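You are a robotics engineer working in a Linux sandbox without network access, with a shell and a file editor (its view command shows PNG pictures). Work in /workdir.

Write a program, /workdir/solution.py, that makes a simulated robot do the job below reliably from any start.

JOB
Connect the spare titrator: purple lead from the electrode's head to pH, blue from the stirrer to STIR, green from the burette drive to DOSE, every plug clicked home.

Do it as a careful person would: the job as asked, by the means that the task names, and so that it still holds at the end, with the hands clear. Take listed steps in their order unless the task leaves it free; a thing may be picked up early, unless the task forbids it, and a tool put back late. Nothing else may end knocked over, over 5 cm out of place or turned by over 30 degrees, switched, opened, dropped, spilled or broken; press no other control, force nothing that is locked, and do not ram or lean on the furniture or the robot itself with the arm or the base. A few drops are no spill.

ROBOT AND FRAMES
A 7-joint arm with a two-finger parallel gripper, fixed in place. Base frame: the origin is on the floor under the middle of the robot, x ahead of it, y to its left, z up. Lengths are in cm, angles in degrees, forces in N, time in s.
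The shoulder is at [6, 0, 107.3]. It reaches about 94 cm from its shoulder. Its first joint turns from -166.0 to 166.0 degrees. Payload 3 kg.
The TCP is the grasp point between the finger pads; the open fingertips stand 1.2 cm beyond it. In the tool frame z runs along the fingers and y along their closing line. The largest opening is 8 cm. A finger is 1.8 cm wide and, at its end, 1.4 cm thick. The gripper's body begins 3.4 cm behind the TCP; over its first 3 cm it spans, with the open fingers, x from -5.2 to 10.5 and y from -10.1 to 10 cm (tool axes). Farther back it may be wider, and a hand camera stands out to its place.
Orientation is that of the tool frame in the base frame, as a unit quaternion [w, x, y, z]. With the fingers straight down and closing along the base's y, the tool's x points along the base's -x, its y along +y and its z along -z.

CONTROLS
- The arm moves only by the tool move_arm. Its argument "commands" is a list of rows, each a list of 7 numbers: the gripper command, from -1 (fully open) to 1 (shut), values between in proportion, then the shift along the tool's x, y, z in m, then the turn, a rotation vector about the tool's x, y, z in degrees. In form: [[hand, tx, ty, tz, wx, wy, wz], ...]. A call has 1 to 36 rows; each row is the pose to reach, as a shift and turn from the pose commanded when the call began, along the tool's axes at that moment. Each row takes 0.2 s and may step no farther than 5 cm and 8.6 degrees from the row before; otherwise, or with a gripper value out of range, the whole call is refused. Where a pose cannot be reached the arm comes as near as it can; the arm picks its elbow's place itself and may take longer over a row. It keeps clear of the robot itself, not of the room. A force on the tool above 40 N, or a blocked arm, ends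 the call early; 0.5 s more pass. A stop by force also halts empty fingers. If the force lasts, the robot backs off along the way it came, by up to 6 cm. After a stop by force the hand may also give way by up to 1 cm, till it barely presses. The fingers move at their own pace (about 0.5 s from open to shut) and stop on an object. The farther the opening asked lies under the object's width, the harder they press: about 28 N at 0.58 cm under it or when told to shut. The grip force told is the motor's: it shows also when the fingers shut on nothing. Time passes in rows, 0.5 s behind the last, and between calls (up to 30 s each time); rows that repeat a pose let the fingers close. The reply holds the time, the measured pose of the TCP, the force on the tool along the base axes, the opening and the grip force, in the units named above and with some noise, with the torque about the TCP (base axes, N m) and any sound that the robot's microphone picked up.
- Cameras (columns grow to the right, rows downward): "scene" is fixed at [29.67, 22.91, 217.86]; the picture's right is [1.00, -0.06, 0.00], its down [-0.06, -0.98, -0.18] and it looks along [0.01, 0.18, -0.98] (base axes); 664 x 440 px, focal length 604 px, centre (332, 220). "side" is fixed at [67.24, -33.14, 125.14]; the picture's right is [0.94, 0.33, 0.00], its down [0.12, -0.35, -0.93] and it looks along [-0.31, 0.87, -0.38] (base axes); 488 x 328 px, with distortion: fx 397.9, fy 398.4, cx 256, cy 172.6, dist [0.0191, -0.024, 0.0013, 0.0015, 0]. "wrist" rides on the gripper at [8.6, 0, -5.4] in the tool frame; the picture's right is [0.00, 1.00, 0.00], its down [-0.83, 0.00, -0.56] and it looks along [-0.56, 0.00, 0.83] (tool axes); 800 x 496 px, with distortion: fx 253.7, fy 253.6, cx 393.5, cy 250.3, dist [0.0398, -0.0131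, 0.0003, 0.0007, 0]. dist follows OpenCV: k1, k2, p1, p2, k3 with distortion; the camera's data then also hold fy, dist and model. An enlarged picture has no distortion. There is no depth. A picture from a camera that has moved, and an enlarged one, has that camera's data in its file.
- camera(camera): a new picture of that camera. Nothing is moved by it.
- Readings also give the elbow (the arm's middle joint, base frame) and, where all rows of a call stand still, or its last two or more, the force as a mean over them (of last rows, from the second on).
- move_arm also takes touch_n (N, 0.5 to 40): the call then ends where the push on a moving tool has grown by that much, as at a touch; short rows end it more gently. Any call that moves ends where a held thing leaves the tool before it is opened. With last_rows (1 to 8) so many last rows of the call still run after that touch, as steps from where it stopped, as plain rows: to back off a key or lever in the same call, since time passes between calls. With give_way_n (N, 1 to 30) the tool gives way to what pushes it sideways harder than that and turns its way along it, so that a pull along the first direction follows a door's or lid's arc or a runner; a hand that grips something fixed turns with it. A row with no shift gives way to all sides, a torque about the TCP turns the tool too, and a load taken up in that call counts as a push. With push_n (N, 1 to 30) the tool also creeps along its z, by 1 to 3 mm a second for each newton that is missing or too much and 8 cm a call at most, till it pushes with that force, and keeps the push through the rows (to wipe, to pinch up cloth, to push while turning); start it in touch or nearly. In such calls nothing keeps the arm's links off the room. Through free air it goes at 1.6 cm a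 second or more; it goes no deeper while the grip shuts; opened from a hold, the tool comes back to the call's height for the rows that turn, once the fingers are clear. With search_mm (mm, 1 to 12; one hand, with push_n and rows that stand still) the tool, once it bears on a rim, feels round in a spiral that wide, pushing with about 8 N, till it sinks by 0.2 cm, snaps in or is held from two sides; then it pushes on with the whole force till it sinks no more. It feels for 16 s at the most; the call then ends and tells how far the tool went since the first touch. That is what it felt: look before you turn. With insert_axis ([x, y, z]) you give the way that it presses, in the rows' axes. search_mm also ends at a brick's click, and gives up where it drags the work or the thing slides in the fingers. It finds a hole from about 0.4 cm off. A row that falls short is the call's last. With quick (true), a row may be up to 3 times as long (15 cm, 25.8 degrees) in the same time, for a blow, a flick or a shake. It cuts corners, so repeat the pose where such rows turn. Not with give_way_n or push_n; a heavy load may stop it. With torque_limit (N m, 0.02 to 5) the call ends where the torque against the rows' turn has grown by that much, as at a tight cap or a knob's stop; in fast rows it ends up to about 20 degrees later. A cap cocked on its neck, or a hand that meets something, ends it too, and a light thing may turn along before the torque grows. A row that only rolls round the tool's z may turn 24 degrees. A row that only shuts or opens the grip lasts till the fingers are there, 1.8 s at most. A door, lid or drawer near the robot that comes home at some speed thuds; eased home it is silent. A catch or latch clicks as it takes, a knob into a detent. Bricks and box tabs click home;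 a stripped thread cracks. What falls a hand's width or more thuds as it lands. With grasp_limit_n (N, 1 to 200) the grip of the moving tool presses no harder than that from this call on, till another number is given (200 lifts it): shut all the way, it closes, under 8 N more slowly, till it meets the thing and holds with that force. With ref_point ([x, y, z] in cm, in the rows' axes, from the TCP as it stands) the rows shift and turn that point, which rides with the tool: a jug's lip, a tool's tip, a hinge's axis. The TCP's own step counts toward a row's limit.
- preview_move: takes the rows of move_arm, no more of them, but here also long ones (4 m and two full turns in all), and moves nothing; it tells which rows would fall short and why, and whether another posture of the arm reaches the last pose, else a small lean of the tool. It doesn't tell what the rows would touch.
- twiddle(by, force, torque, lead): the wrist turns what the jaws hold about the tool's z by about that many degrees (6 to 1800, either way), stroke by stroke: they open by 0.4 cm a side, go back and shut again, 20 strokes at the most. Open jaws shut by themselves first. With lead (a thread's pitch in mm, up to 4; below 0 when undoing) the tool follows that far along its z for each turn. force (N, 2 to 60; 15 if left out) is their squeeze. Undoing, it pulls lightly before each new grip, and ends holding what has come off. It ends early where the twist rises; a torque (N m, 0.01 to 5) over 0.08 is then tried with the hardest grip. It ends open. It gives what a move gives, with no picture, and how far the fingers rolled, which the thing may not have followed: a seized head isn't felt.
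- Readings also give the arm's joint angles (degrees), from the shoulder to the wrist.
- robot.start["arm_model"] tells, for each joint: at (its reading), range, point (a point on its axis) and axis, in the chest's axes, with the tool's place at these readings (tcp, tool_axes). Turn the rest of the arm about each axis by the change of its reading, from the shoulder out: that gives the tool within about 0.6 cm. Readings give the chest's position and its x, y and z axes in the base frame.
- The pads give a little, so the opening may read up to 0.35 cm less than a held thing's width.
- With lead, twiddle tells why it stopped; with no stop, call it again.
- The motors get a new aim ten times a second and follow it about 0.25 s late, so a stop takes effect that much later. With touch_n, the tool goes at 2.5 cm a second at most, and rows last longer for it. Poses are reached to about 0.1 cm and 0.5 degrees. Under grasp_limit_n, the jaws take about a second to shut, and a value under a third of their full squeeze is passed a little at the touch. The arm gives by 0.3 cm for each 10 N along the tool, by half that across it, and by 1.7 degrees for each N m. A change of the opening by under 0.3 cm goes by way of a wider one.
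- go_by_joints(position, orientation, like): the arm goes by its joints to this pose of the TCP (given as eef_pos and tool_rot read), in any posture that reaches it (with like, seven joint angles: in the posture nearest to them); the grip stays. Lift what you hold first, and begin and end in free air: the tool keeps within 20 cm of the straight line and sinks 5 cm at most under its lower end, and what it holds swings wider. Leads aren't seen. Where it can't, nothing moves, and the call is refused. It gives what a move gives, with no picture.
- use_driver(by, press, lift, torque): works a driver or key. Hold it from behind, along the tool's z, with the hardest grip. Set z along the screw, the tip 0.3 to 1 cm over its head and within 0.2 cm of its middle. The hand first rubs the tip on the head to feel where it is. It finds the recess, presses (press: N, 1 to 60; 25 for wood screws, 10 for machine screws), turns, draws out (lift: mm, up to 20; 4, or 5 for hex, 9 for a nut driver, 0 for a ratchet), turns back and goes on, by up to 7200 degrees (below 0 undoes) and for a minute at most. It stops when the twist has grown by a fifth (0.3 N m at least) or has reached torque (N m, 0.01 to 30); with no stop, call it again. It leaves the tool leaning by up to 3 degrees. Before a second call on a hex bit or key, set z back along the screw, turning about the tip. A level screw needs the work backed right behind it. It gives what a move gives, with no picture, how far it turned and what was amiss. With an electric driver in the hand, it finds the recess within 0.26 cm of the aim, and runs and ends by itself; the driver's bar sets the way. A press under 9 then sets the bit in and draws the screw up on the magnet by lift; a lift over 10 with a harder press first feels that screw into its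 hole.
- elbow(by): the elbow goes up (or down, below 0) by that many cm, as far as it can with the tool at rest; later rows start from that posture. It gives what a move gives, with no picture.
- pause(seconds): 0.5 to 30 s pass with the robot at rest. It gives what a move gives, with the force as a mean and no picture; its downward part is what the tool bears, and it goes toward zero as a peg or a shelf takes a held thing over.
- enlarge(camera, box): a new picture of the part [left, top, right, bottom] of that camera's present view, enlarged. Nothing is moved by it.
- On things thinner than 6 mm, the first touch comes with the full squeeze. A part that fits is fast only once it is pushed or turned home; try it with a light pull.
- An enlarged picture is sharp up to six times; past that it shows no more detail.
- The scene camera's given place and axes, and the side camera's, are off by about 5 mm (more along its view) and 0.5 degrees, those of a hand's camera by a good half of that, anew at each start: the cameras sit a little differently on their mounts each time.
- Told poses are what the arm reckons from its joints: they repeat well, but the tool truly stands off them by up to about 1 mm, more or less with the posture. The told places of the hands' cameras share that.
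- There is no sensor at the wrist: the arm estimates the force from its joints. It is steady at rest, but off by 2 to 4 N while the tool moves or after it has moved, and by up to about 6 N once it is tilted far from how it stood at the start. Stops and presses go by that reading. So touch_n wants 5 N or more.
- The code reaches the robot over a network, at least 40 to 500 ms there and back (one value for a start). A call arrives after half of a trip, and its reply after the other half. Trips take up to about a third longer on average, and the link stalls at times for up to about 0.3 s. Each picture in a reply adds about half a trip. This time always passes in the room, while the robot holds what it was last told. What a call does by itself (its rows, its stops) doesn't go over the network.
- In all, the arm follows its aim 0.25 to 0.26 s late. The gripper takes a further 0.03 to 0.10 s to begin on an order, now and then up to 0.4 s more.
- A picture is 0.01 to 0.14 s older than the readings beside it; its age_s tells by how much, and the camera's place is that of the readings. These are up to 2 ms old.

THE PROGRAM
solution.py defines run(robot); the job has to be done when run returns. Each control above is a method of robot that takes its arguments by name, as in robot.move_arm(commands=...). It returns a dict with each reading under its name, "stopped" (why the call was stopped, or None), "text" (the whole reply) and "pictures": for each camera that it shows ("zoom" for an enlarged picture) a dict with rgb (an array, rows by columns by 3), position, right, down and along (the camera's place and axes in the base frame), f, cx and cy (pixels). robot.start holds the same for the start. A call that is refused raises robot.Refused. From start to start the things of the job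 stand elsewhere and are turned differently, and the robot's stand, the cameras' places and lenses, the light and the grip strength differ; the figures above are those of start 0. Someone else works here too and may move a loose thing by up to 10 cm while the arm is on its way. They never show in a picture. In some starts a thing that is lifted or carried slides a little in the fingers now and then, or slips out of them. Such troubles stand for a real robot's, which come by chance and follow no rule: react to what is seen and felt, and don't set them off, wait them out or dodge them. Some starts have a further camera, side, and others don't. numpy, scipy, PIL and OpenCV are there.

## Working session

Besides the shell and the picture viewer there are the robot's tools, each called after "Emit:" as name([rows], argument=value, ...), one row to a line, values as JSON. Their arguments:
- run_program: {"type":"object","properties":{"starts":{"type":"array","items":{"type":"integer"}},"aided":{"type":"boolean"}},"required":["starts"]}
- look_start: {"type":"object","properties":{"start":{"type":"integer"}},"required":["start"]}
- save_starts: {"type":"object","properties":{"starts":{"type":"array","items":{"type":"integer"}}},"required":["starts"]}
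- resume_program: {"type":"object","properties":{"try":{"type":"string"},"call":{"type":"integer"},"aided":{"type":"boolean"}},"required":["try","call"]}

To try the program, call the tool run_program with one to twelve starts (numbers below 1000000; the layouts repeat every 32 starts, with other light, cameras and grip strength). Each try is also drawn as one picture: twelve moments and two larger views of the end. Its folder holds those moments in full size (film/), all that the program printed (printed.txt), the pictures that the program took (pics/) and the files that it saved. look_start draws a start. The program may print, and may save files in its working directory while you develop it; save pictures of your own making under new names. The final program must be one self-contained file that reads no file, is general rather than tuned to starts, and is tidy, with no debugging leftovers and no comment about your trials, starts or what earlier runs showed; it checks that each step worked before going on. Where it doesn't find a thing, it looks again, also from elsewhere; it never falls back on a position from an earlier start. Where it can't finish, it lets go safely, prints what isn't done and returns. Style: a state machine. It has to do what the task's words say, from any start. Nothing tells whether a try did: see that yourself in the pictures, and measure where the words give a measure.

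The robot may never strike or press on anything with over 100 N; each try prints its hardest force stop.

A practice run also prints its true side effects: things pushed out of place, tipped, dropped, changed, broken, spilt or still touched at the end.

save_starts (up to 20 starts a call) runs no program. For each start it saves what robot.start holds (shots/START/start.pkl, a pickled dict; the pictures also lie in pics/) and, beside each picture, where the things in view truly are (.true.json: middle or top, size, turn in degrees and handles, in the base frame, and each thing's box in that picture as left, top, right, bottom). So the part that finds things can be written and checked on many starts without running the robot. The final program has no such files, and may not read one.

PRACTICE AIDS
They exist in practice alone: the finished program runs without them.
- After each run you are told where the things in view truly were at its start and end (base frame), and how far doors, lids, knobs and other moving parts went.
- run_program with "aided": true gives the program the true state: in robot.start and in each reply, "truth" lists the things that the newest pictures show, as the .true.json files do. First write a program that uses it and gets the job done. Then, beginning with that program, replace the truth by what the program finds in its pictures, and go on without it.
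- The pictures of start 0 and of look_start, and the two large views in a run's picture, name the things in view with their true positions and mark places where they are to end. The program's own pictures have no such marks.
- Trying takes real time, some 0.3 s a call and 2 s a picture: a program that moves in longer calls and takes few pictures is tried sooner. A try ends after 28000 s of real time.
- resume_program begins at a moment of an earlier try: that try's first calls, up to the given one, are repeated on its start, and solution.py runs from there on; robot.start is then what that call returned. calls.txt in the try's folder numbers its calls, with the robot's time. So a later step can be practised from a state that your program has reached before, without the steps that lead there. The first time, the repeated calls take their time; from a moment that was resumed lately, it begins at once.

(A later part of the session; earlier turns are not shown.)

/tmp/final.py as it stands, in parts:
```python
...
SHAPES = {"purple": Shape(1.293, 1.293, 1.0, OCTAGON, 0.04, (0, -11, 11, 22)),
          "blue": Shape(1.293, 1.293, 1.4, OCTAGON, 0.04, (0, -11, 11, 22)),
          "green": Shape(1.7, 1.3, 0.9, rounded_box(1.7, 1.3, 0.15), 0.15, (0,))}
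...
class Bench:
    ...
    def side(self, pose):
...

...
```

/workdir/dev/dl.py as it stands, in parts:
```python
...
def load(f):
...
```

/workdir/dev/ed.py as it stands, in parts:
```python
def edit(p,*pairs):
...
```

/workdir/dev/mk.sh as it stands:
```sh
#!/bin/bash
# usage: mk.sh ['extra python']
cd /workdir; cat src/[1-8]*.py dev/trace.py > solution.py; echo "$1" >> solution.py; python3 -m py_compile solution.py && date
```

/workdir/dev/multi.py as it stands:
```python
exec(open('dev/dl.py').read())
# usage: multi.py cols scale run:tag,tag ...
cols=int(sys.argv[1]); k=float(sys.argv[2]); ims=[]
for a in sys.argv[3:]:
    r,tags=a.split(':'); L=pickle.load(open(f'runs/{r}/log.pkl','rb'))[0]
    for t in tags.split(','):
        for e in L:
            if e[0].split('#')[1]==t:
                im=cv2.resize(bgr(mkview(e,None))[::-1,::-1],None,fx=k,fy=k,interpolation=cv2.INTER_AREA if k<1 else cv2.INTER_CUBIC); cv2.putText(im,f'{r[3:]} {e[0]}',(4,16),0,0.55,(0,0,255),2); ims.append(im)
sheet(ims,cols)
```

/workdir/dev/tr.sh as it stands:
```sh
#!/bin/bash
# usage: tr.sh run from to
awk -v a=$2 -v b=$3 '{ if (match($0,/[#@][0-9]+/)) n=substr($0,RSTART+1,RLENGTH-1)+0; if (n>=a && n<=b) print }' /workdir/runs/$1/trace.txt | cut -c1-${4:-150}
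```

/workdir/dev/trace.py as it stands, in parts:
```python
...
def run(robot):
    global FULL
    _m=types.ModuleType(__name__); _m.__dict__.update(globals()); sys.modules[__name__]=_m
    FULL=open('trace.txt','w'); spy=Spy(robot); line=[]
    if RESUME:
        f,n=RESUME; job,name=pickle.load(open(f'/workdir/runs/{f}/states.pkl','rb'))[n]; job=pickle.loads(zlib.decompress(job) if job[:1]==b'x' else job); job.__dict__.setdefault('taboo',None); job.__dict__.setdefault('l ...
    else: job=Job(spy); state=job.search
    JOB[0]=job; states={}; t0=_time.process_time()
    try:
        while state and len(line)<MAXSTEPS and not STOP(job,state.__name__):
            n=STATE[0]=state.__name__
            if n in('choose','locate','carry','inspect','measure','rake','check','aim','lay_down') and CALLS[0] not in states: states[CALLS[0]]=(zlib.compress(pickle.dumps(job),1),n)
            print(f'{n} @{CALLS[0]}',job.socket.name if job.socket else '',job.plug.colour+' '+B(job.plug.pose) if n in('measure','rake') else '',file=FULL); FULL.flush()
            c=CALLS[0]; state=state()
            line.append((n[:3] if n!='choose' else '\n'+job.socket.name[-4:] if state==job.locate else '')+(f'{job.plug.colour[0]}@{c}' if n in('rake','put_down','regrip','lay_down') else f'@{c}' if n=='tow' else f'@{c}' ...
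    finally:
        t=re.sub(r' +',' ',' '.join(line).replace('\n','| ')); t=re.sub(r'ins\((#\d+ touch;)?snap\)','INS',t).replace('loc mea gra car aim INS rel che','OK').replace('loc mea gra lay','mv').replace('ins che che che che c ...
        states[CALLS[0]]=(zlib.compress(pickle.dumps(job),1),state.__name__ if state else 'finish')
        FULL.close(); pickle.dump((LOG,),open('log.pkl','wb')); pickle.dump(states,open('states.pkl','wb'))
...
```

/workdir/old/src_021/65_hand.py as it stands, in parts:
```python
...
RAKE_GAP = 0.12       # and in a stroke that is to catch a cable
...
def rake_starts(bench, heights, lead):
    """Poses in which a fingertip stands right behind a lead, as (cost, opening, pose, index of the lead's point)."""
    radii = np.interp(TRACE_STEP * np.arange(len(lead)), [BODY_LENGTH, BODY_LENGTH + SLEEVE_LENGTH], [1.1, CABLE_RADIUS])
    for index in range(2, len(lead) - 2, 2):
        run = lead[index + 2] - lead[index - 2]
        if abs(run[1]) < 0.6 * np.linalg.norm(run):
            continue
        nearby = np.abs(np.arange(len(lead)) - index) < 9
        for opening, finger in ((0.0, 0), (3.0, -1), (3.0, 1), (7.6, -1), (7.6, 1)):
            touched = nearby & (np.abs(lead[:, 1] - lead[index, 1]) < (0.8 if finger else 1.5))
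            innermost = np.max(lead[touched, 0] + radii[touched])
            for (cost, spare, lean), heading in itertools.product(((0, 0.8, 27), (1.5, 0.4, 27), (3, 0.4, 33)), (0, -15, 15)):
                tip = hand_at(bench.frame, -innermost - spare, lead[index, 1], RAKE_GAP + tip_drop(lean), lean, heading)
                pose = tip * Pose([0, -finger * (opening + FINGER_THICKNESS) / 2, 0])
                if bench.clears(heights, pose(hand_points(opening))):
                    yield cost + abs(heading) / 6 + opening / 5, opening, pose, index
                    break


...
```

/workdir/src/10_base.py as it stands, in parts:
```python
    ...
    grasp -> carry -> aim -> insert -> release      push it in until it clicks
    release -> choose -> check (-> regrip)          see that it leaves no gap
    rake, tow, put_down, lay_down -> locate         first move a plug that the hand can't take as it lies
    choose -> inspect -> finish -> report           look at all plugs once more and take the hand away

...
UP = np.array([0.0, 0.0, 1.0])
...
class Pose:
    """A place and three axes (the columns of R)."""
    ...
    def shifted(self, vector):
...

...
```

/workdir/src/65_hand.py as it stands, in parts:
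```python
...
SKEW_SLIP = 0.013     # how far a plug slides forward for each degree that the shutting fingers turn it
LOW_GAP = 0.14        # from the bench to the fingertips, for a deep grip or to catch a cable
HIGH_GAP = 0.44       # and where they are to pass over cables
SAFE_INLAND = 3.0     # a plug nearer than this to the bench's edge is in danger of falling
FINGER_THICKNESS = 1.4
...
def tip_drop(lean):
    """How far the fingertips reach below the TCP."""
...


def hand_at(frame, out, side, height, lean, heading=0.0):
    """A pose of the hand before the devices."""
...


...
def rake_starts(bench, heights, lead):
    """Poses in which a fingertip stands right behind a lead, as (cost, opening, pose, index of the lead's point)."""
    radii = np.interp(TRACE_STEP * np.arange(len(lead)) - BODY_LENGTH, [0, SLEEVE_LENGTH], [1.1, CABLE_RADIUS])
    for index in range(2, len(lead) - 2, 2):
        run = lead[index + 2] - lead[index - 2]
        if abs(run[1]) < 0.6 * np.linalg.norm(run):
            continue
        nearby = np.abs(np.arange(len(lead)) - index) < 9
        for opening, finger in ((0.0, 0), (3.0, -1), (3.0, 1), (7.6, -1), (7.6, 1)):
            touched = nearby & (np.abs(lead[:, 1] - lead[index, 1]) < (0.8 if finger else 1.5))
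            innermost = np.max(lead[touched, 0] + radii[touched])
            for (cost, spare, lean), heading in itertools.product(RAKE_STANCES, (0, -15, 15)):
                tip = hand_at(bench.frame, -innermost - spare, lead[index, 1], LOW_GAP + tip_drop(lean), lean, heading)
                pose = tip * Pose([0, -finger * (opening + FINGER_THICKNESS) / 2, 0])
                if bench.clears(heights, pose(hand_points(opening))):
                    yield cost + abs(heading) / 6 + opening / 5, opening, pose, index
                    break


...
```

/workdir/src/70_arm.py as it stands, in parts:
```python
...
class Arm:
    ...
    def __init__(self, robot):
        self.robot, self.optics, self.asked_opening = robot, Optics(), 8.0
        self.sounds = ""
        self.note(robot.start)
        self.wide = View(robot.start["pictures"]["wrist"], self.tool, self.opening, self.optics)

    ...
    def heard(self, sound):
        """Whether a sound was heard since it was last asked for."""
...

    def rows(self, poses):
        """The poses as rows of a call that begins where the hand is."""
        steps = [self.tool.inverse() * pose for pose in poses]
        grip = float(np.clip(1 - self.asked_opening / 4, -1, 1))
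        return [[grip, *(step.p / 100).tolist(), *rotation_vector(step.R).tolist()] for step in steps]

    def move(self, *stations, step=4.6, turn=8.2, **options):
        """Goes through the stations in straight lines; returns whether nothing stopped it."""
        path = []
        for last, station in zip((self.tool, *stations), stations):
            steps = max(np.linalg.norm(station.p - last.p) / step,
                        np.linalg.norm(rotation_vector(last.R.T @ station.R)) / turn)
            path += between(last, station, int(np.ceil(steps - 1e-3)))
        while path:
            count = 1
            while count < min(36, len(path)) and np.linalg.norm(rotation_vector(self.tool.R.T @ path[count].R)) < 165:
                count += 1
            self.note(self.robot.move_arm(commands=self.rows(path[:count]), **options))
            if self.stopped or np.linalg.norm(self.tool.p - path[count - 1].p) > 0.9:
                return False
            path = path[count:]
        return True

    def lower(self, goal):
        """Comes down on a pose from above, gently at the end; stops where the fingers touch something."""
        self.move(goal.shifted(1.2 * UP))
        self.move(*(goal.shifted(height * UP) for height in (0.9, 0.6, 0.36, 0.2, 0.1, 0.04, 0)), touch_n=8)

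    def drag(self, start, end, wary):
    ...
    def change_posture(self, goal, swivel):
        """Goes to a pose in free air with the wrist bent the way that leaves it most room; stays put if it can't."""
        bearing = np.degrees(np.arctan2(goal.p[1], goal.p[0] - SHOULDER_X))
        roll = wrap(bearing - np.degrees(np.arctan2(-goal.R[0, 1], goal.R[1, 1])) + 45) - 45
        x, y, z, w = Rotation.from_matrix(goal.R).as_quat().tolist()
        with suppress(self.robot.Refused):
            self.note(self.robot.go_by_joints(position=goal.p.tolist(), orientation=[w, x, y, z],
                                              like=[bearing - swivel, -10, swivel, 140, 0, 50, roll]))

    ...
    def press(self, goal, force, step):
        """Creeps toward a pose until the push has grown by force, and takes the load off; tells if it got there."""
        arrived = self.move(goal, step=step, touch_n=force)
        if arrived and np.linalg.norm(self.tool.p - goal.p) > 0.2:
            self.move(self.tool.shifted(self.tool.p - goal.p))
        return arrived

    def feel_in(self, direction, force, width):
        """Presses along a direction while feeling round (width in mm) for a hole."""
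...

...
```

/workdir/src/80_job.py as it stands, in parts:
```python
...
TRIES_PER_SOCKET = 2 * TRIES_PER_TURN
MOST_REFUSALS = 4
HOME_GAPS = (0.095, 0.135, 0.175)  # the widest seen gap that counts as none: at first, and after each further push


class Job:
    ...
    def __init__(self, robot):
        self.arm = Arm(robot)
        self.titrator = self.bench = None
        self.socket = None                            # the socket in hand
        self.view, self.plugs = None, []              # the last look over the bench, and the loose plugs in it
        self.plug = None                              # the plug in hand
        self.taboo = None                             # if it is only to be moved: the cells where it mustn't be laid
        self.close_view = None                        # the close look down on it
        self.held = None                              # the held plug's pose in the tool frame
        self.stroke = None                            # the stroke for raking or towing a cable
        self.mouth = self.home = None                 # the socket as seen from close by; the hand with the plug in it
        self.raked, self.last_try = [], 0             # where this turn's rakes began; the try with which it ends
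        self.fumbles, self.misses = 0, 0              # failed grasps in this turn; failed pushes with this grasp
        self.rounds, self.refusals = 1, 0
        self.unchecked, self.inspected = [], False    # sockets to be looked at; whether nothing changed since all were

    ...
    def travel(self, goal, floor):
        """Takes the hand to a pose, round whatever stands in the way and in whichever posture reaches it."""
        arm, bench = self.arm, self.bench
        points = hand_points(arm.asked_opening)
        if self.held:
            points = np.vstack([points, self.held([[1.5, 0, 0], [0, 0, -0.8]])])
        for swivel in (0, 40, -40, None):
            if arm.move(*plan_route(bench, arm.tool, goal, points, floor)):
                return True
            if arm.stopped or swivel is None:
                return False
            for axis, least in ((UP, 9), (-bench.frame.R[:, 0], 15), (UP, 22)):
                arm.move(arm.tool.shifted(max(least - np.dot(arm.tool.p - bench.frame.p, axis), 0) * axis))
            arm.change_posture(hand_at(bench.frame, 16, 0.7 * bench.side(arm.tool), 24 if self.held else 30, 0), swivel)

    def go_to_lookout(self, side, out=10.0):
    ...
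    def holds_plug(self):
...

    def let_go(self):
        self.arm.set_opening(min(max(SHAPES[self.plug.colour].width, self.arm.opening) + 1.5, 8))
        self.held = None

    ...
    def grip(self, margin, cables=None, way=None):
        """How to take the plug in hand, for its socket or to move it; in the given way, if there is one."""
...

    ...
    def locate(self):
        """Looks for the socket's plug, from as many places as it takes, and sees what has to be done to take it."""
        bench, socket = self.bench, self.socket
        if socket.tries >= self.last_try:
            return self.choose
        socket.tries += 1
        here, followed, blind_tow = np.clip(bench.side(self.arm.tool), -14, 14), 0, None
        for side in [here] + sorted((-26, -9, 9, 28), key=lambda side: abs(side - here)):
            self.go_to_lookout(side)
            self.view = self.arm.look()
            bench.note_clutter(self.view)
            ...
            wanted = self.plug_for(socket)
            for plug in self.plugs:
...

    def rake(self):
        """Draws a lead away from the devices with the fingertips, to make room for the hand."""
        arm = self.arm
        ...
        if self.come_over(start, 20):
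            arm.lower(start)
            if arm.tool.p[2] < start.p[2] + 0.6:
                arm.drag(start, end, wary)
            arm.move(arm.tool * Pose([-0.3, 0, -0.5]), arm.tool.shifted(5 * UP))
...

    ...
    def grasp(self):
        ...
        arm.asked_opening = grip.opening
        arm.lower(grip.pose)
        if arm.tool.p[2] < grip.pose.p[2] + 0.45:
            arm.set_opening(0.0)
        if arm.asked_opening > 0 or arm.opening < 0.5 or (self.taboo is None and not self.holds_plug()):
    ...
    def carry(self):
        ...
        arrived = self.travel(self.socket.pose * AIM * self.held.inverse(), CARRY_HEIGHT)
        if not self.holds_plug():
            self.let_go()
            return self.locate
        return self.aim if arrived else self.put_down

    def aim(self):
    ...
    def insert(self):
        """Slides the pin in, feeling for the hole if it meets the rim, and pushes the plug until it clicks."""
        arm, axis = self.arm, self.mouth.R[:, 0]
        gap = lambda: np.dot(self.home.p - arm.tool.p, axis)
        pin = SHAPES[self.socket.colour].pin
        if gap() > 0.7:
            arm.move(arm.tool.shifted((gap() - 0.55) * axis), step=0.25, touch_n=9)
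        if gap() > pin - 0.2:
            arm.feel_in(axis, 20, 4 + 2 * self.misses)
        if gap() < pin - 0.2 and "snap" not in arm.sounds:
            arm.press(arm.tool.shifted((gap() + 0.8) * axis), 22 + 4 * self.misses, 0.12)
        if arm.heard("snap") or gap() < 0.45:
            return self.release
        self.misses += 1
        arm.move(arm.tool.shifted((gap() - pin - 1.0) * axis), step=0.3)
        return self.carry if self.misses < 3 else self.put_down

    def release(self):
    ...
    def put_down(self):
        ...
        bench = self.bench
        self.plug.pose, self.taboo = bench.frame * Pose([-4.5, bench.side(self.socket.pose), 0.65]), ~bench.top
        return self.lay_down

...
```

```bash
cd /workdir && cat dev/ed.py && python3 - <<'E'
import sys; sys.path.insert(0,'dev')
from ed import *
edit('src/65_hand.py',
 ('LOW_GAP = 0.14        # from the bench to the fingertips, for a deep grip or to catch a cable\nHIGH_GAP = 0.44       # and where they are to pass over cables\n',
  'LOW_GAP = 0.14        # from the bench to the fingertips, for a deep grip or to pinch a cable\nRAKE_GAP = 0.25       # where they are to draw a cable along without scraping the bench\nHIGH_GAP = 0.44       # and where they are to pass over cables\n'),
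 ('tip = hand_at(bench.frame, -innermost - spare, lead[index, 1], LOW_GAP + tip_drop(lean), lean, heading)',
  'tip = hand_at(bench.frame, -innermost - spare, lead[index, 1], RAKE_GAP + tip_drop(lean), lean, heading)'))
edit('src/70_arm.py',
 ('        self.sounds = ""\n','        self.sounds, self.cramped = "", False\n'),
 ('''        """Comes down on a pose from above, gently at the end; stops where the fingers touch something."""
        self.move(goal.shifted(1.2 * UP))
        self.move(*(goal.shifted(height * UP) for height in (0.9, 0.6, 0.36, 0.2, 0.1, 0.04, 0)), touch_n=8)
''','''        """Comes down on a pose from above, gently at the end, or as far as it can; tells whether it got there."""
        self.move(goal.shifted(1.2 * UP))
        self.move(*(goal.shifted(height * UP) for height in (0.9, 0.6, 0.36, 0.2, 0.1, 0.04, 0)), touch_n=8)
        arrived = self.tool.p[2] < goal.p[2] + 0.45
        self.cramped = not arrived and not self.stopped
        return arrived
'''),
 ('''        x, y, z, w = Rotation.from_matrix(goal.R).as_quat().tolist()
        with suppress''','''        x, y, z, w = Rotation.from_matrix(goal.R).as_quat().tolist()
        self.cramped = False
        with suppress'''))
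edit('src/80_job.py',
 ('MOST_REFUSALS = 4\n','MOST_REFUSALS = 4\nSWIVELS = (0, 40, -40)             # the postures that are tried, by how far the elbow stands to the side\n'),
 ('''        self.rounds, self.refusals = 1, 0
''','''        self.rounds, self.refusals, self.swivels = 1, 0, itertools.cycle(SWIVELS)
'''),
 ('for swivel in (0, 40, -40, None):','for swivel in (*SWIVELS, None):'),
 ('''            for axis, least in ((UP, 9), (-bench.frame.R[:, 0], 15), (UP, 22)):
                arm.move(arm.tool.shifted(max(least - np.dot(arm.tool.p - bench.frame.p, axis), 0) * axis))
            arm.change_posture(hand_at(bench.frame, 16, 0.7 * bench.side(arm.tool), 24 if self.held else 30, 0), swivel)
''','''            self.change_posture(swivel)

    def change_posture(self, swivel):
        """Backs the hand out into free air and gives the arm another posture there."""
        arm, bench = self.arm, self.bench
        for axis, least in ((UP, 9), (-bench.frame.R[:, 0], 15), (UP, 22)):
            arm.move(arm.tool.shifted(max(least - np.dot(arm.tool.p - bench.frame.p, axis), 0) * axis))
        arm.change_posture(hand_at(bench.frame, 16, 0.7 * bench.side(arm.tool), 24 if self.held else 30, 0), swivel)
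'''),
 ('''        bench, socket = self.bench, self.socket
        if socket.tries >= self.last_try:
''','''        bench, socket = self.bench, self.socket
        if self.arm.cramped:
            return self.unwind
        if socket.tries >= self.last_try:
'''),
 ('''    def rake(self):
''','''    def unwind(self):
        """Takes up another posture, where the last one didn't let the hand come down."""
        self.change_posture(next(self.swivels))
        return self.locate

    def rake(self):
'''),
 ('''            arm.lower(start)
            if arm.tool.p[2] < start.p[2] + 0.6:
                arm.drag''','''            if arm.lower(start):
                arm.drag'''),
 ('''        arm.lower(grip.pose)
        if arm.tool.p[2] < grip.pose.p[2] + 0.45:
''','''        if arm.lower(grip.pose):
'''))
edit('src/10_base.py',
 ('''    choose -> inspect''','''    locate -> unwind -> locate                      or change the arm's posture, if that is what hinders it
    choose -> inspect'''))
edit('dev/trace.py',
 ("job.__dict__.pop('spot',None);","job.__dict__.pop('spot',None); job.__dict__.setdefault('swivels',itertools.cycle(SWIVELS)); job.arm.__dict__.setdefault('cramped',False);"))
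E
python3 -W error -c "
import pickle,itertools,sys; print(sys.version); print(pickle.loads(pickle.dumps(itertools.cycle((1,2)))))"; awk 'length>120{print FILENAME": "FNR}' src/*.py; dev/mk.sh "RESUME=('040_start104',189)"
```

```text
def edit(p,*pairs):
    s=open(p).read()
    for a,b in pairs:
        assert s.count(a)==1,(p,a,s.count(a)); s=s.replace(a,b)
    open(p,'w').write(s)
def cut(p,a,b,new):
    s=open(p).read(); i=s.index(a); j=s.index(b,i) if b else len(s); open(p,'w').write(s[:i]+new+s[j:])
3.13.15 (main, Aug  5 2026, 12:25:43) [GCC 15.3.0]
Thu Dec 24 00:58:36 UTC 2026Traceback (most recent call last):
  File "<string>", line 2, in <module>
    import pickle,itertools,sys; print(sys.version); print(pickle.loads(pickle.dumps(itertools.cycle((1,2)))))
                                                                        ~~~~~~~~~~~~^^^^^^^^^^^^^^^^^^^^^^^^
DeprecationWarning: Pickle, copy, and deepcopy support will be removed from itertools in Python 3.14.
```

Emit:
resume_program(try="040_start104", call=189)

```text
start 104: the program ran to its end; ended at 671 s after 276 calls; force stops 0; side effects: none; picture: runs/043_start104/film.png
truly, at the start (base frame, cm): green lead middle [32.1, 23.1, 74.3]; green plug middle [17.3, 39.9, 74.6], turned 41.0 degrees; green plug middle [46.6, 5.9, 74.6], turned -139.0 degrees; blue lead middle [32.7, 42.2, 74.3]; blue plug middle [17.8, 59.3, 74.7], turned 41.0 degrees; blue plug middle [47.4, 24.9, 74.7], turned -139.0 degrees; purple lead middle [34.5, 29.3, 74.3]; purple plug middle [18.1, 47.4, 74.7], turned 41.0 degrees; purple plug middle [50.5, 10.8, 74.7], turned -139.0 degrees
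truly, at the end (base frame, cm): green lead middle [42.4, 17.8, 76.5]; green plug middle [44.4, 31.6, 79.0], turned -45.0 degrees; green plug middle [56.7, 19.3, 79.0], turned -45.0 degrees; blue lead middle [26.1, 35.3, 76.2]; blue plug middle [25.1, 51.3, 79.0], turned -45.0 degrees; blue plug middle [41.0, 35.4, 79.0], turned -45.0 degrees; purple lead middle [29.6, 48.0, 86.2]; purple plug middle [29.9, 56.1, 94.5], turned -95.0 degrees; purple plug middle [37.3, 38.6, 79.1], turned -43.0 degrees; green case middle [63.9, -4.0, 74.8], turned -51.0 degrees; tin middle [69.9, 2.0, 74.8], turned -30.0 degrees
truly, parts that move: mailer left inner wall turns from 90 (shut) to 0 (open) degrees: 0 at the start, 0 to 0 on the way, 0 at the end; mailer left wall top turns from 90 (shut) to 0 (open) degrees: 0 at the start, 0 to 0 on the way, 0 at the end; mailer left outer wall turns from 90 (shut) to 0 (open) degrees: 0 at the start, 0 to 0 on the way, 0 at the end; mailer left front ear turns from 90 (shut) to 0 (open) degrees: -0 at the start, -0 to -0 on the way, -0 at the end; mailer left back ear turns from 90 (shut) to 0 (open) degrees: 0 at the start, 0 to 0 on the way, 0 at the end
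| rive@189 OK | DOSE@208 OK ins che che che che che che | STIR@248 rakb@250 rakb@257 loc mea gra car aim putb@274 layb@274 loc mea gra(pop) car aim ins(#293 the held thing left the tool; the commanded pose is now the me) rel che che che che che | STIR@315 loc mea gra car aim(#328 short) ins(#329 touch) rel che | STIR@338 rakb@340 loc | rrer@345 mvb@354 OK | STIR@380 rakb@382 OK | DOSE@407 loc mea gra rakg@420 rakg@427 OK END cpu 35 MB 337 plugged [1, 1, 1, 1, 1, 1]
```

```bash
cd /workdir && python3 - <<'E'
import pickle
L,=pickle.load(open('runs/043_start104/log.pkl','rb'))
print([l[0] for l in L][:40])
E
python3 dev/multi.py 2 0.9 043_start104:191,210,250,257 040_start104:191,261
```

```text
['locate#191', 'measure#193', 'grasp#195', 'aim#200', 'aim#201', 'check#208', 'locate#210', 'measure#212', 'grasp#214', 'aim#219', 'aim#220', 'check#228', 'check#230', 'check#232', 'check#234', 'check#236', 'check#238', 'check#240', 'check#242', 'check#244', 'check#246', 'check#248', 'locate#250', 'locate#257', 'locate#264', 'measure#266', 'grasp#268', 'aim#273', 'aim#274', 'locate#281', 'measure#283', 'grasp#285', 'aim#290', 'aim#291', 'check#299', 'check#301', 'check#303', 'check#305', 'check#307', 'check#309']
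```

View /workdir/view/a.png

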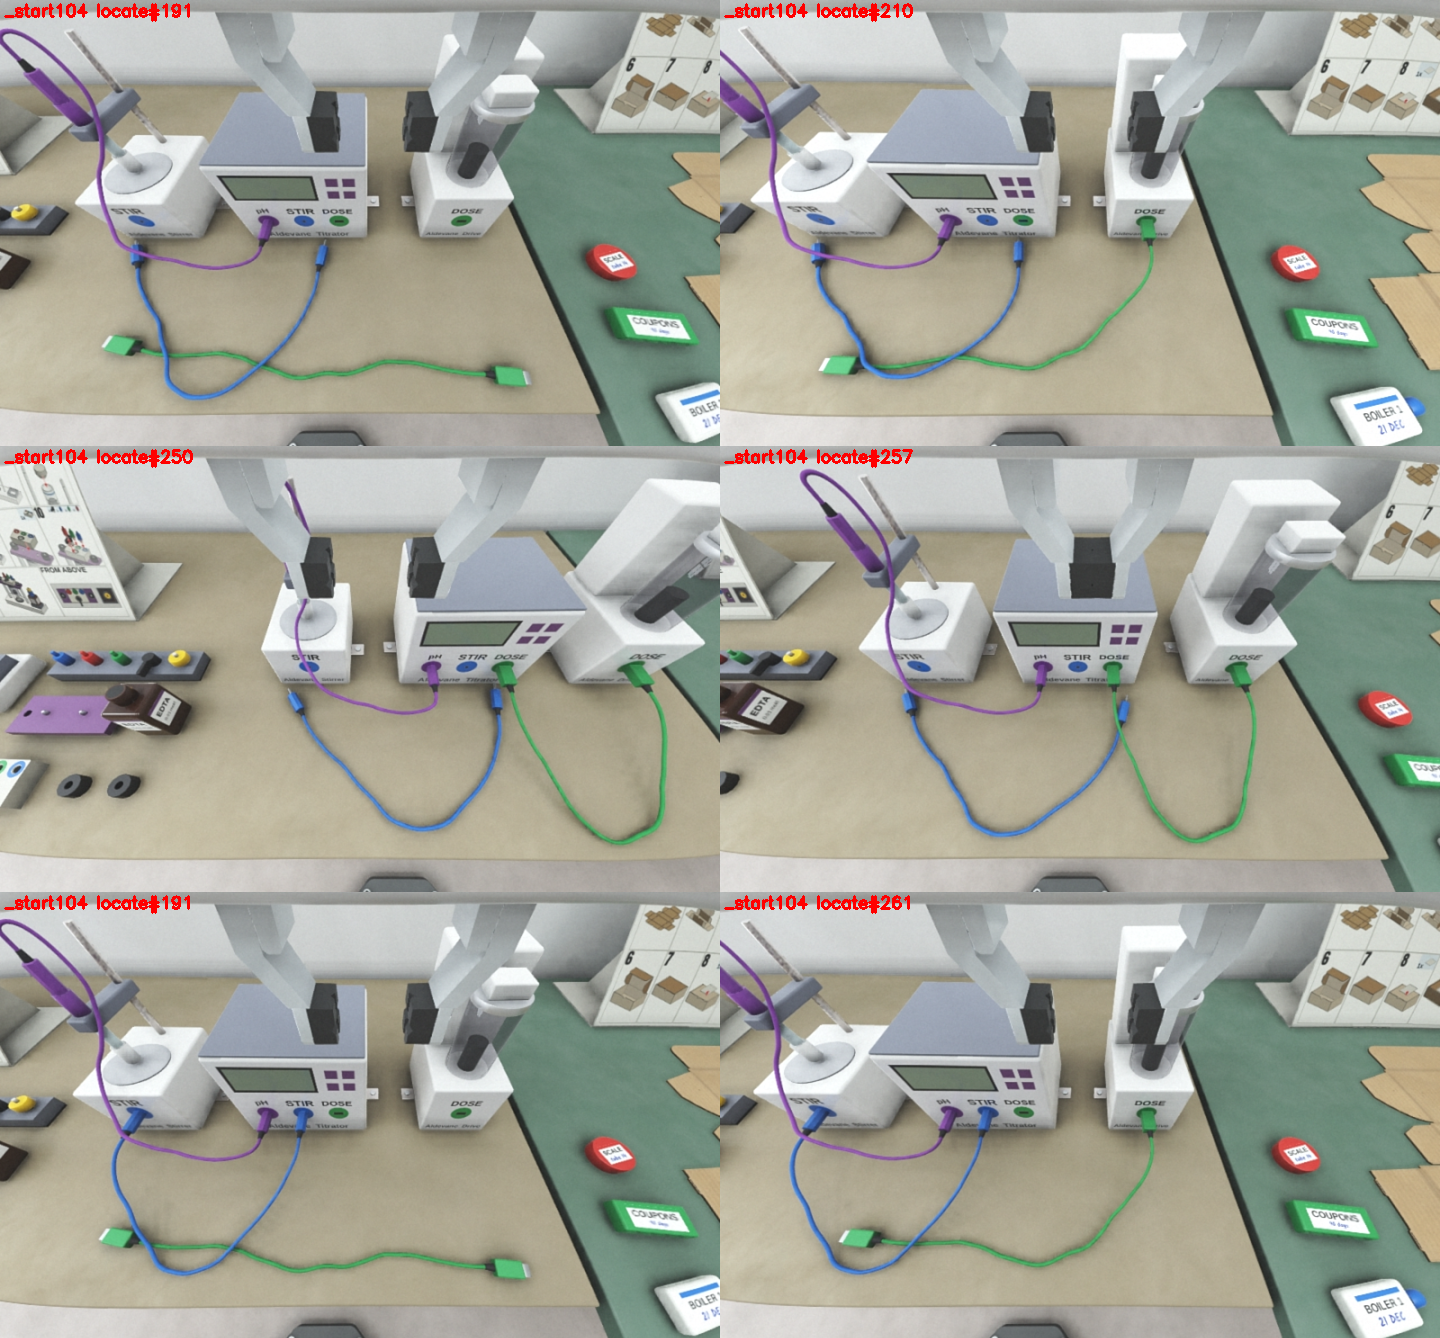

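```bash
cd /workdir && dev/tr.sh 043_start104 264 340 190 | grep -v "^check\|^choose\|refit_socket\|fit_seated"; python3 - <<'E'
import pickle
L,=pickle.load(open('runs/043_start104/log.pkl','rb'))
print([l[0] for l in L][40:])
E
```

```text
measure @264 STIR blue u-8.64 v6.36 z0.65 h-25
   #265 t388 move 5 u-8.03 v7.76 z19.59 h-25 F [1, 0, -2] w 1.89 [-33, -19, 71, 150, 29, 36, -5]   
     fit_lying_plug u-8.58 v6.51 z0.65 h-26 dip -0.1 seen 0.59
grasp @266 STIR 
   #267 t390 move 4 u-7.45 v9.83 z4.30 h-26 F [1, -1, -2] w 1.89 [-56, -58, 119, 148, 133, 29, -67]   
     fit_lying_plug u-8.53 v6.54 z0.77 h-26 dip 0.2 seen 0.82
   #269 t392 move 1 u-7.34 v8.88 z2.96 h-26 F [1, 0, -1] w 1.89 [-58, -60, 121, 146, 134, 30, -67]   
   #270 t394 move 7 u-7.39 v8.83 z1.87 h-26 F [2, 0, 2] w 1.94 [-59, -62, 122, 145, 135, 30, -67]   
   #271 t395 move 2 u-7.35 v8.82 z1.86 h-26 F [2, 0, 3] w 1.28 [-59, -62, 122, 145, 135, 31, -67]   
carry @271 STIR 
   #272 t398 move 10 u-0.10 v4.89 z10.19 h-0 F [0, -1, -2] w 1.28 [-49, -46, 109, 147, 118, 31, -81]   
aim @272 STIR 
     fit_held_plug [0.22, 0.05, 0.28] [-0.0, -6.8, 1.2]
put_down @274 STIR 
lay_down @274 STIR 
     plan_spot blue u0.00 v4.50 z0.65 h0 -> u0.00 v4.50 z0.65 h0
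   #275 t400 move 4 u-0.00 v7.21 z3.77 h-1 F [1, -1, -2] w 1.28 [-56, -51, 120, 145, 120, 33, -79]   
   #276 t401 move 1 u-0.02 v7.09 z3.03 h-1 F [1, 0, -1] w 1.28 [-56, -52, 120, 144, 121, 34, -80]   
   #277 t403 move 7 u0.06 v7.20 z1.91 h-1 F [0, 0, -1] w 1.28 [-57, -54, 122, 143, 122, 34, -80]   
   #278 t404 move 2 u0.06 v7.20 z1.92 h-1 F [0, 0, -1] w 2.77 [-57, -54, 122, 143, 122, 34, -80]   
   #279 t406 move 4 u0.04 v7.29 z6.89 h-1 F [0, 1, -2] w 2.77 [-52, -46, 115, 147, 112, 30, -75]   
locate @279 STIR 
   #280 t408 move 8 u0.16 v9.94 z27.02 h-0 F [1, 1, -3] w 2.77 [-21, -43, 64, 146, 43, 64, -32]   
measure @281 STIR blue u-1.94 v4.06 z0.65 h15
   #282 t410 move 3 u-2.33 v6.06 z19.66 h15 F [1, 0, -1] w 1.87 [-36, -26, 80, 146, 43, 42, -49]   
     fit_lying_plug u-2.03 v4.05 z0.64 h13 dip 0.1 seen 0.51
grasp @283 STIR 
   #284 t412 move 4 u-2.77 v7.62 z4.24 h13 F [0, 0, -2] w 1.87 [-76, -34, 128, 146, 130, 30, -122]   
     fit_lying_plug u-2.00 v4.07 z0.54 h13 dip 6.3 seen 0.12
     fit_raised_plug u-2.17 v4.83 z1.96 h12 dip 17.7 seen 0.21
   #286 t415 move 1 u-2.59 v6.64 z2.98 h13 F [-2, -3, 1] w 1.89 [-78, -37, 130, 144, 131, 32, -121]   
   #287 t417 move 7 u-2.54 v6.47 z1.89 h14 F [0, 0, 1] w 1.87 [-78, -40, 131, 143, 132, 33, -121] pop  
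   #288 t418 move 2 u-2.57 v6.47 z1.89 h14 F [0, -1, 1] w 1.25 [-78, -40, 131, 143, 132, 33, -121]   
carry @288 STIR 
   #289 t420 move 8 u-0.10 v4.80 z10.39 h0 F [1, -1, -1] w 1.25 [-71, -24, 129, 142, 124, 12, -102]   
aim @289 STIR 
     fit_held_plug NONE
   #292 t423 move 4 u0.01 v4.52 z6.01 h0 F [-8, 1, -4] w 1.28 [-71, -36, 129, 140, 136, 20, -108]   
insert @292 STIR 
   #293 t424 move 6 u0.14 v3.65 z6.06 h-0 F [2, 0, -2] w 0.0 [-71, -36, 129, 139, 135, 20, -107]  stopped in row 4: the held thing left the tool; the commande 
   #294 t428 move 17 u0.10 v2.00 z6.06 h-0 F [-11, 1, -5] w 0.0 [-72, -38, 130, 136, 134, 20, -106]   
   #295 t429 move 1 u0.10 v2.07 z6.08 h0 F [-2, 1, -2] w 0.0 [-73, -38, 130, 136, 133, 20, -104]   
release @295 STIR 
   #296 t430 move 2 u0.12 v2.08 z6.11 h0 F [-1, 1, -3] w 2.79 [-73, -38, 130, 136, 132, 20, -104]   
   #297 t431 move 2 u0.11 v2.48 z11.59 h-0 F [0, 0, -2] w 2.79 [-72, -25, 128, 139, 123, 11, -101]   
   #298 t434 move 7 u-4.00 v4.02 z26.98 h-0 F [2, 1, -3] w 2.79 [-40, -38, 75, 135, 41, 63, -35]   
   #300 t437 move 6 u22.49 v10.06 z27.07 h-0 F [0, 0, -2] w 2.79 [-5, -36, 74, 136, 40, 62, 0]   
   #302 t440 move 8 u-8.95 v3.90 z26.98 h-0 F [1, 2, -2] w 2.79 [-32, -17, 65, 136, 19, 53, -25]   
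   #304 t442 move 4 u7.00 v4.09 z27.00 h-0 F [1, 0, -2] w 2.79 [-20, -25, 71, 136, 29, 56, -13]   
   #306 t444 move 2 u-0.03 v3.93 z26.93 h0 F [2, 2, -3] w 2.79 [-24, -22, 67, 137, 25, 55, -19]   
   #308 t447 move 8 u-31.46 v3.97 z27.20 h0 F [1, 0, -2] w 2.79 [-46, 12, 59, 119, -13, 55, -24]   
   #310 t450 move 4 u-14.17 v3.97 z26.90 h0 F [1, 0, -2] w 2.79 [-38, -12, 65, 134, 14, 52, -27]   
   #312 t451 move 4 u2.04 v3.97 z26.97 h-1 F [0, 0, -2] w 2.79 [-24, -24, 69, 137, 28, 55, -17]   
   #314 t453 move 2 u-4.93 v3.97 z26.98 h0 F [1, 0, -2] w 2.79 [-29, -20, 66, 137, 23, 54, -23]   
locate @315 STIR 
   #316 t455 move 2 u-4.91 v10.01 z27.00 h0 F [1, 0, -2] w 2.79 [-18, -32, 55, 147, 32, 57, -31]   
measure @317 STIR blue u0.73 v1.31 z0.65 h22
   #318 t457 move 3 u0.16 v6.01 z19.64 h14 F [2, 1, -2] w 2.2 [-24, -16, 72, 148, 28, 36, -34]   
     fit_lying_plug u0.70 v1.30 z0.65 h22 dip -0.0 seen 0.90
grasp @319 STIR 
   #320 t460 move 4 u-0.12 v4.52 z4.04 h14 F [0, 0, -1] w 2.2 [38, 30, -1, 152, -21, -33, -1]   
     fit_lying_plug u0.64 v1.35 z0.74 h22 dip 2.1 seen 0.78
   #322 t461 move 1 u-0.34 v3.70 z2.87 h13 F [0, 0, -2] w 2.2 [39, 32, -1, 150, -20, -29, -1]   
   #323 t463 move 7 u-0.30 v3.66 z1.70 h14 F [1, 0, 0] w 2.2 [39, 34, -1, 149, -19, -31, -2]   
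   #324 t464 move 2 u-0.24 v3.77 z1.73 h14 F [-2, 0, -1] w 1.28 [39, 34, -1, 149, -19, -31, -2]   
carry @324 STIR 
   #325 t467 move 9 u-0.04 v4.82 z10.08 h-0 F [0, 0, -2] w 1.28 [35, 17, 13, 158, 11, -25, -10]   
aim @325 STIR 
     fit_held_plug [-0.19, 0.11, -0.53] [0.1, 11.6, 2.0]
   #328 t469 move 4 u-0.00 v4.84 z8.72 h-1 F [-1, 0, -1] w 1.28 [49, 22, -3, 158, 0, -33, 2]   
insert @328 STIR 
   #329 t471 move 7 u0.00 v3.88 z8.71 h-1 F [-3, -1, -1] w 1.32 [49, 22, -3, 157, 0, -32, 2]  stopped in row 7: the force on the tool changed by as much a 
   #330 t475 move 17 u0.04 v2.10 z8.77 h-1 F [-6, 0, -1] w 1.32 [49, 23, -3, 154, 0, -29, 2]   
release @330 STIR 
   #331 t477 move 2 u0.04 v2.12 z8.79 h-1 F [0, 0, -2] w 2.82 [49, 23, -3, 154, 0, -29, 2]   
   #332 t478 move 2 u0.01 v2.48 z14.27 h-1 F [0, 0, -1] w 2.82 [49, 11, -3, 157, 2, -21, 1]   
   #333 t481 move 9 u-9.00 v3.93 z27.03 h0 F [1, 0, -2] w 2.82 [9, -8, 26, 137, 4, 50, -14]   
   #335 t483 move 4 u7.02 v3.97 z27.01 h-0 F [1, 0, -2] w 2.82 [17, -9, 36, 137, 7, 51, 4]   
   #337 t485 move 2 u-0.04 v4.00 z26.98 h-0 F [1, 0, -2] w 2.82 [14, -10, 31, 138, 7, 50, -5]   
locate @338 STIR 
   #339 t486 move 2 u0.05 v9.97 z26.98 h-0 F [2, 0, -2] w 2.82 [17, -21, 28, 148, 12, 52, -9]   
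     plan_rake plug u-0.54 v0.54 z0.65 h25 -> op 0.0 u-3.19 v8.82 z1.62 h0 => u-3.19 v11.82 z1.62 h0
rake @340 STIR blue u-0.54 v0.54 z0.65 h25
['check#311', 'check#313', 'check#315', 'locate#317', 'measure#319', 'grasp#321', 'aim#326', 'aim#327', 'check#334', 'check#336', 'check#338', 'locate#340', 'locate#347', 'measure#349', 'grasp#351', 'locate#362', 'measure#364', 'grasp#366', 'aim#371', 'aim#372', 'check#380', 'locate#382', 'locate#389', 'measure#391', 'grasp#393', 'aim#398', 'aim#399', 'check#407', 'locate#409', 'measure#411', 'grasp#413', 'locate#420', 'locate#427', 'locate#434', 'measure#436', 'grasp#438', 'aim#443', 'aim#444', 'check#452', 'check#454', 'check#456', 'check#458', 'check#460', 'check#462', 'check#464']
```

View /workdir/runs/043_start104/film.png

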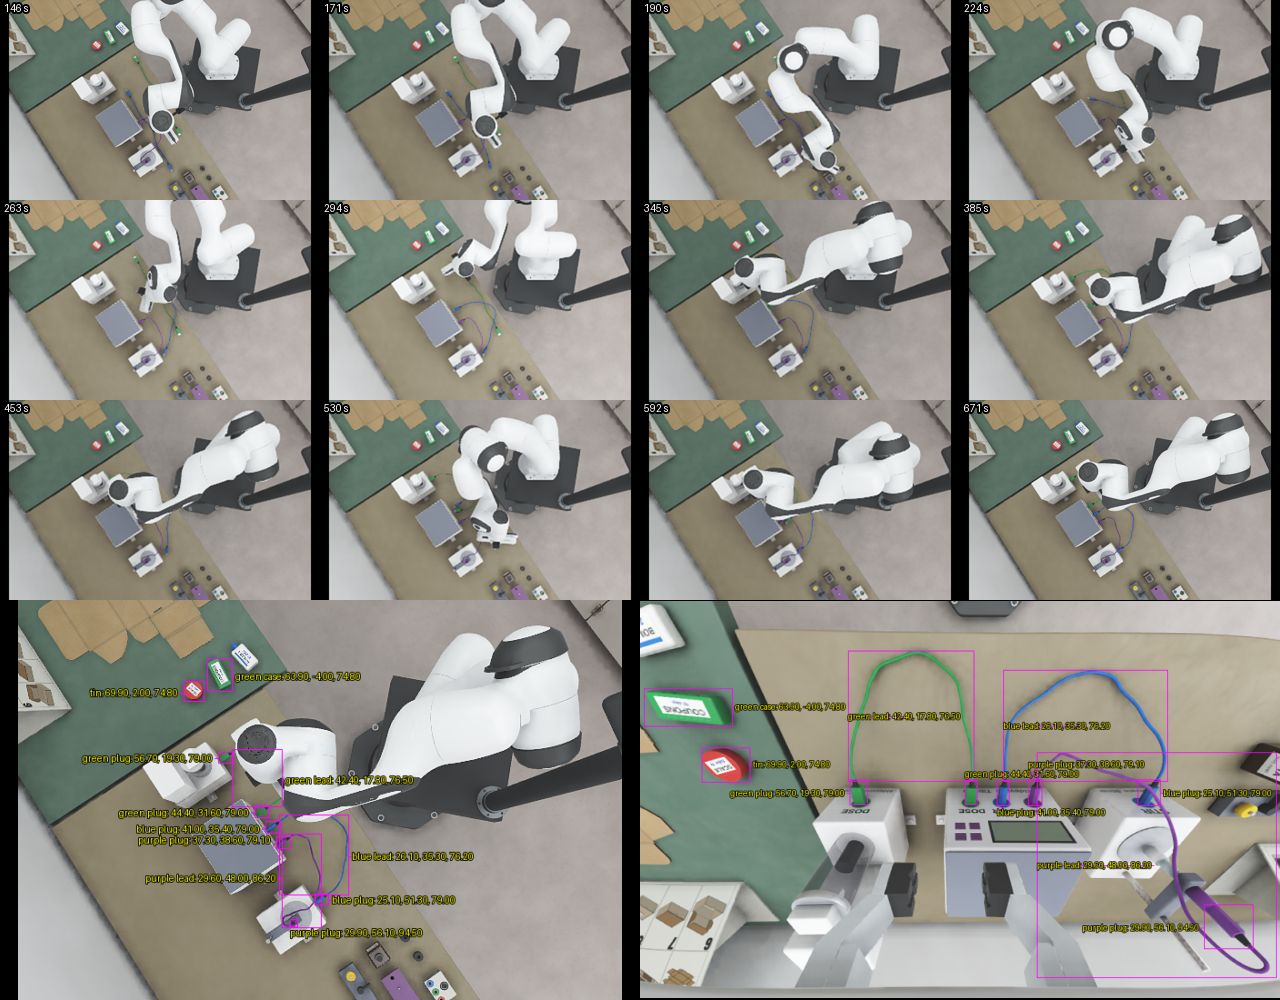

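```bash
cd /workdir && python3 - <<'E'
import sys; sys.path.insert(0,'dev')
from ed import *
edit('src/70_arm.py',
 ('''    def rows(self, poses):
''','''    def reached(self, goal, tolerance):
        """Whether the hand is at a pose. If it isn't although nothing stopped it, the arm's posture is cramped."""
        there = np.linalg.norm(self.tool.p - goal.p) < tolerance
        self.cramped |= not (there or self.stopped)
        return there

    def rows(self, poses):
'''),
 ('if self.stopped or np.linalg.norm(self.tool.p - path[count - 1].p) > 0.9:','if self.stopped or not self.reached(path[count - 1], 0.9):'),
 ('"""Goes through the stations in straight lines; returns whether nothing stopped it."""','"""Goes through the stations in straight lines; tells whether it came through."""'),
 ('''        arrived = self.tool.p[2] < goal.p[2] + 0.45
        self.cramped = not arrived and not self.stopped
        return arrived
''','''        return self.reached(goal, 0.5)
'''),
 ('''        """Creeps toward a pose until the push has grown by force, and takes the load off; tells if it got there."""
        arrived = self.move(goal, step=step, touch_n=force)
        if arrived and np.linalg.norm(self.tool.p - goal.p) > 0.2:
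            self.move(self.tool.shifted(self.tool.p - goal.p))
        return arrived
''','''        """Creeps toward a pose until the push has grown by force, and takes the load off."""
        if self.move(goal, step=step, touch_n=force) and np.linalg.norm(self.tool.p - goal.p) > 0.2:
            self.move(self.tool.shifted(self.tool.p - goal.p))
'''))
edit('src/80_job.py',
 ('''        if not self.holds_plug():
            self.let_go()
            return self.locate
        return self.insert
''','''        if not self.holds_plug():
            self.let_go()
            return self.locate
        return self.insert if arm.reached(before, 0.45) else self.back_off
'''),
 ('''        arm, axis = self.arm, self.mouth.R[:, 0]
        gap = lambda: np.dot(self.home.p - arm.tool.p, axis)
        pin = SHAPES[self.socket.colour].pin
        if gap() > 0.7:
            arm.move(arm.tool.shifted((gap() - 0.55) * axis), step=0.25, touch_n=9)
        if gap() > pin - 0.2:
            arm.feel_in(axis, 20, 4 + 2 * self.misses)
        if gap() < pin - 0.2 and "snap" not in arm.sounds:
            arm.press(arm.tool.shifted((gap() + 0.8) * axis), 22 + 4 * self.misses, 0.12)
        if arm.heard("snap") or gap() < 0.45:
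            return self.release
        self.misses += 1
        arm.move(arm.tool.shifted((gap() - pin - 1.0) * axis), step=0.3)
        return self.carry if self.misses < 3 else self.put_down
''','''        arm, axis, pin = self.arm, self.mouth.R[:, 0], SHAPES[self.socket.colour].pin
        if self.way_left() > 0.7:
            arm.move(arm.tool.shifted((self.way_left() - 0.55) * axis), step=0.25, touch_n=9)
        if self.holds_plug() and self.way_left() > pin - 0.2:
            arm.feel_in(axis, 20, 4 + 2 * self.misses)
        if self.holds_plug() and self.way_left() < pin - 0.2 and "snap" not in arm.sounds:
            arm.press(arm.tool.shifted((self.way_left() + 0.8) * axis), 22 + 4 * self.misses, 0.12)
        if arm.heard("snap") or self.way_left() < 0.45 or not self.holds_plug():
            return self.release
        return self.back_off

    def back_off(self):
        """Draws a plug that didn't go in away from its socket, to aim it anew or else to take it anew."""
        arm, pin = self.arm, SHAPES[self.socket.colour].pin
        arm.move(arm.tool.shifted(min(self.way_left() - pin - 1.0, 0) * self.mouth.R[:, 0]), step=0.3)
        if arm.cramped:
            self.change_posture(next(self.swivels))
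        self.misses += 1
        return self.carry if self.misses < 3 else self.put_down
'''),
 ('''    def let_go(self):
''','''    def way_left(self):
        """How far the hand still has to go along the socket to bring its plug home."""
        return np.dot(self.home.p - self.arm.tool.p, self.mouth.R[:, 0])

    def let_go(self):
'''),
 ('Pose([-4.5, bench.side(self.socket.pose), 0.65])','Pose([-8, bench.side(self.socket.pose), 0.65])'),
 ('"""Takes up another posture, where the last one didn\'t let the hand come down."""','"""Takes up another posture, where the last one didn\'t let the hand reach a pose."""'))
edit('src/10_base.py',
 ('''    release -> choose -> check''','''    aim, insert -> back_off -> carry, put_down      or draw it back and try again
    release -> choose -> check'''))
E
grep -n "\.press(" src/*.py; awk 'length>120{print FILENAME": "FNR}' src/*.py; sed -n 1,16p src/10_base.py; dev/mk.sh "RESUME=('040_start104',199)"
```

```text
src/80_job.py:383:            arm.press(arm.tool.shifted((self.way_left() + 0.8) * axis), 22 + 4 * self.misses, 0.12)
"""Connects the titrator's three leads, working from the hand camera alone.

The job is a state machine (class Job):

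    search -> survey -> choose                      find and measure the devices and their six sockets
    choose -> locate -> measure -> grasp            find the next socket's plug and take it
    grasp -> carry -> aim -> insert -> release      push it in until it clicks
    aim, insert -> back_off -> carry, put_down      or draw it back and try again
    release -> choose -> check (-> regrip)          see that it leaves no gap
    rake, tow, put_down, lay_down -> locate         first move a plug that the hand can't take as it lies
    locate -> unwind -> locate                      or change the arm's posture, if that is what hinders it
    choose -> inspect -> finish -> report           look at all plugs once more and take the hand away

Lengths are in cm, angles in degrees, forces in N.
"""
import itertools
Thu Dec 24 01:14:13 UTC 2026
```

Emit:
resume_program(try="040_start104", call=199)

```text
start 104: the program ran to its end; ended at 619 s after 236 calls; force stops 0; side effects: none; picture: runs/044_start104/film.png
truly, at the start (base frame, cm): green lead middle [32.1, 23.1, 74.3]; green plug middle [17.3, 39.9, 74.6], turned 41.0 degrees; green plug middle [46.6, 5.9, 74.6], turned -139.0 degrees; blue lead middle [32.7, 42.2, 74.3]; blue plug middle [17.8, 59.3, 74.7], turned 41.0 degrees; blue plug middle [47.4, 24.9, 74.7], turned -139.0 degrees; purple lead middle [34.5, 29.3, 74.3]; purple plug middle [18.1, 47.4, 74.7], turned 41.0 degrees; purple plug middle [50.5, 10.8, 74.7], turned -139.0 degrees
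truly, at the end (base frame, cm): green lead middle [42.4, 18.2, 76.5]; green plug middle [44.3, 31.6, 78.9], turned -45.0 degrees; green plug middle [56.8, 19.3, 79.0], turned -45.0 degrees; blue lead middle [26.0, 35.1, 76.5]; blue plug middle [25.1, 51.3, 79.0], turned -45.0 degrees; blue plug middle [41.0, 35.4, 79.0], turned -45.0 degrees; purple lead middle [28.3, 48.0, 86.9]; purple plug middle [29.9, 56.1, 94.5], turned -95.0 degrees; purple plug middle [37.2, 38.7, 79.0], turned -46.0 degrees; green case middle [63.9, -4.0, 74.8], turned -51.0 degrees; tin middle [69.9, 2.0, 74.8], turned -30.0 degrees
truly, parts that move: mailer left inner wall turns from 90 (shut) to 0 (open) degrees: 0 at the start, 0 to 0 on the way, 0 at the end; mailer left wall top turns from 90 (shut) to 0 (open) degrees: 0 at the start, 0 to 0 on the way, 0 at the end; mailer left outer wall turns from 90 (shut) to 0 (open) degrees: 0 at the start, 0 to 0 on the way, 0 at the end; mailer left front ear turns from 90 (shut) to 0 (open) degrees: -0 at the start, -0 to -0 on the way, -0 at the end; mailer left back ear turns from 90 (shut) to 0 (open) degrees: 0 at the start, 0 to 0 on the way, 0 at the end
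loc mea gra(#206 short;#207 short) loc unw(JOINTS) OK | DOSE@232 loc mea gra car aim putg@244 layg@244 OK ins che che che che che che | STIR@289 rakb@291 loc(#297 short;JOINTS) mea gra layb@308 mvb@323(thud;pop) loc mea gra(#336 short;#337 short) loc unw(JOINTS) OK che che che che | rrer@375 OK | DOSE@395 rakg@397 OK END cpu 28 MB 311 plugged [1, 1, 1, 1, 1, 1]
```

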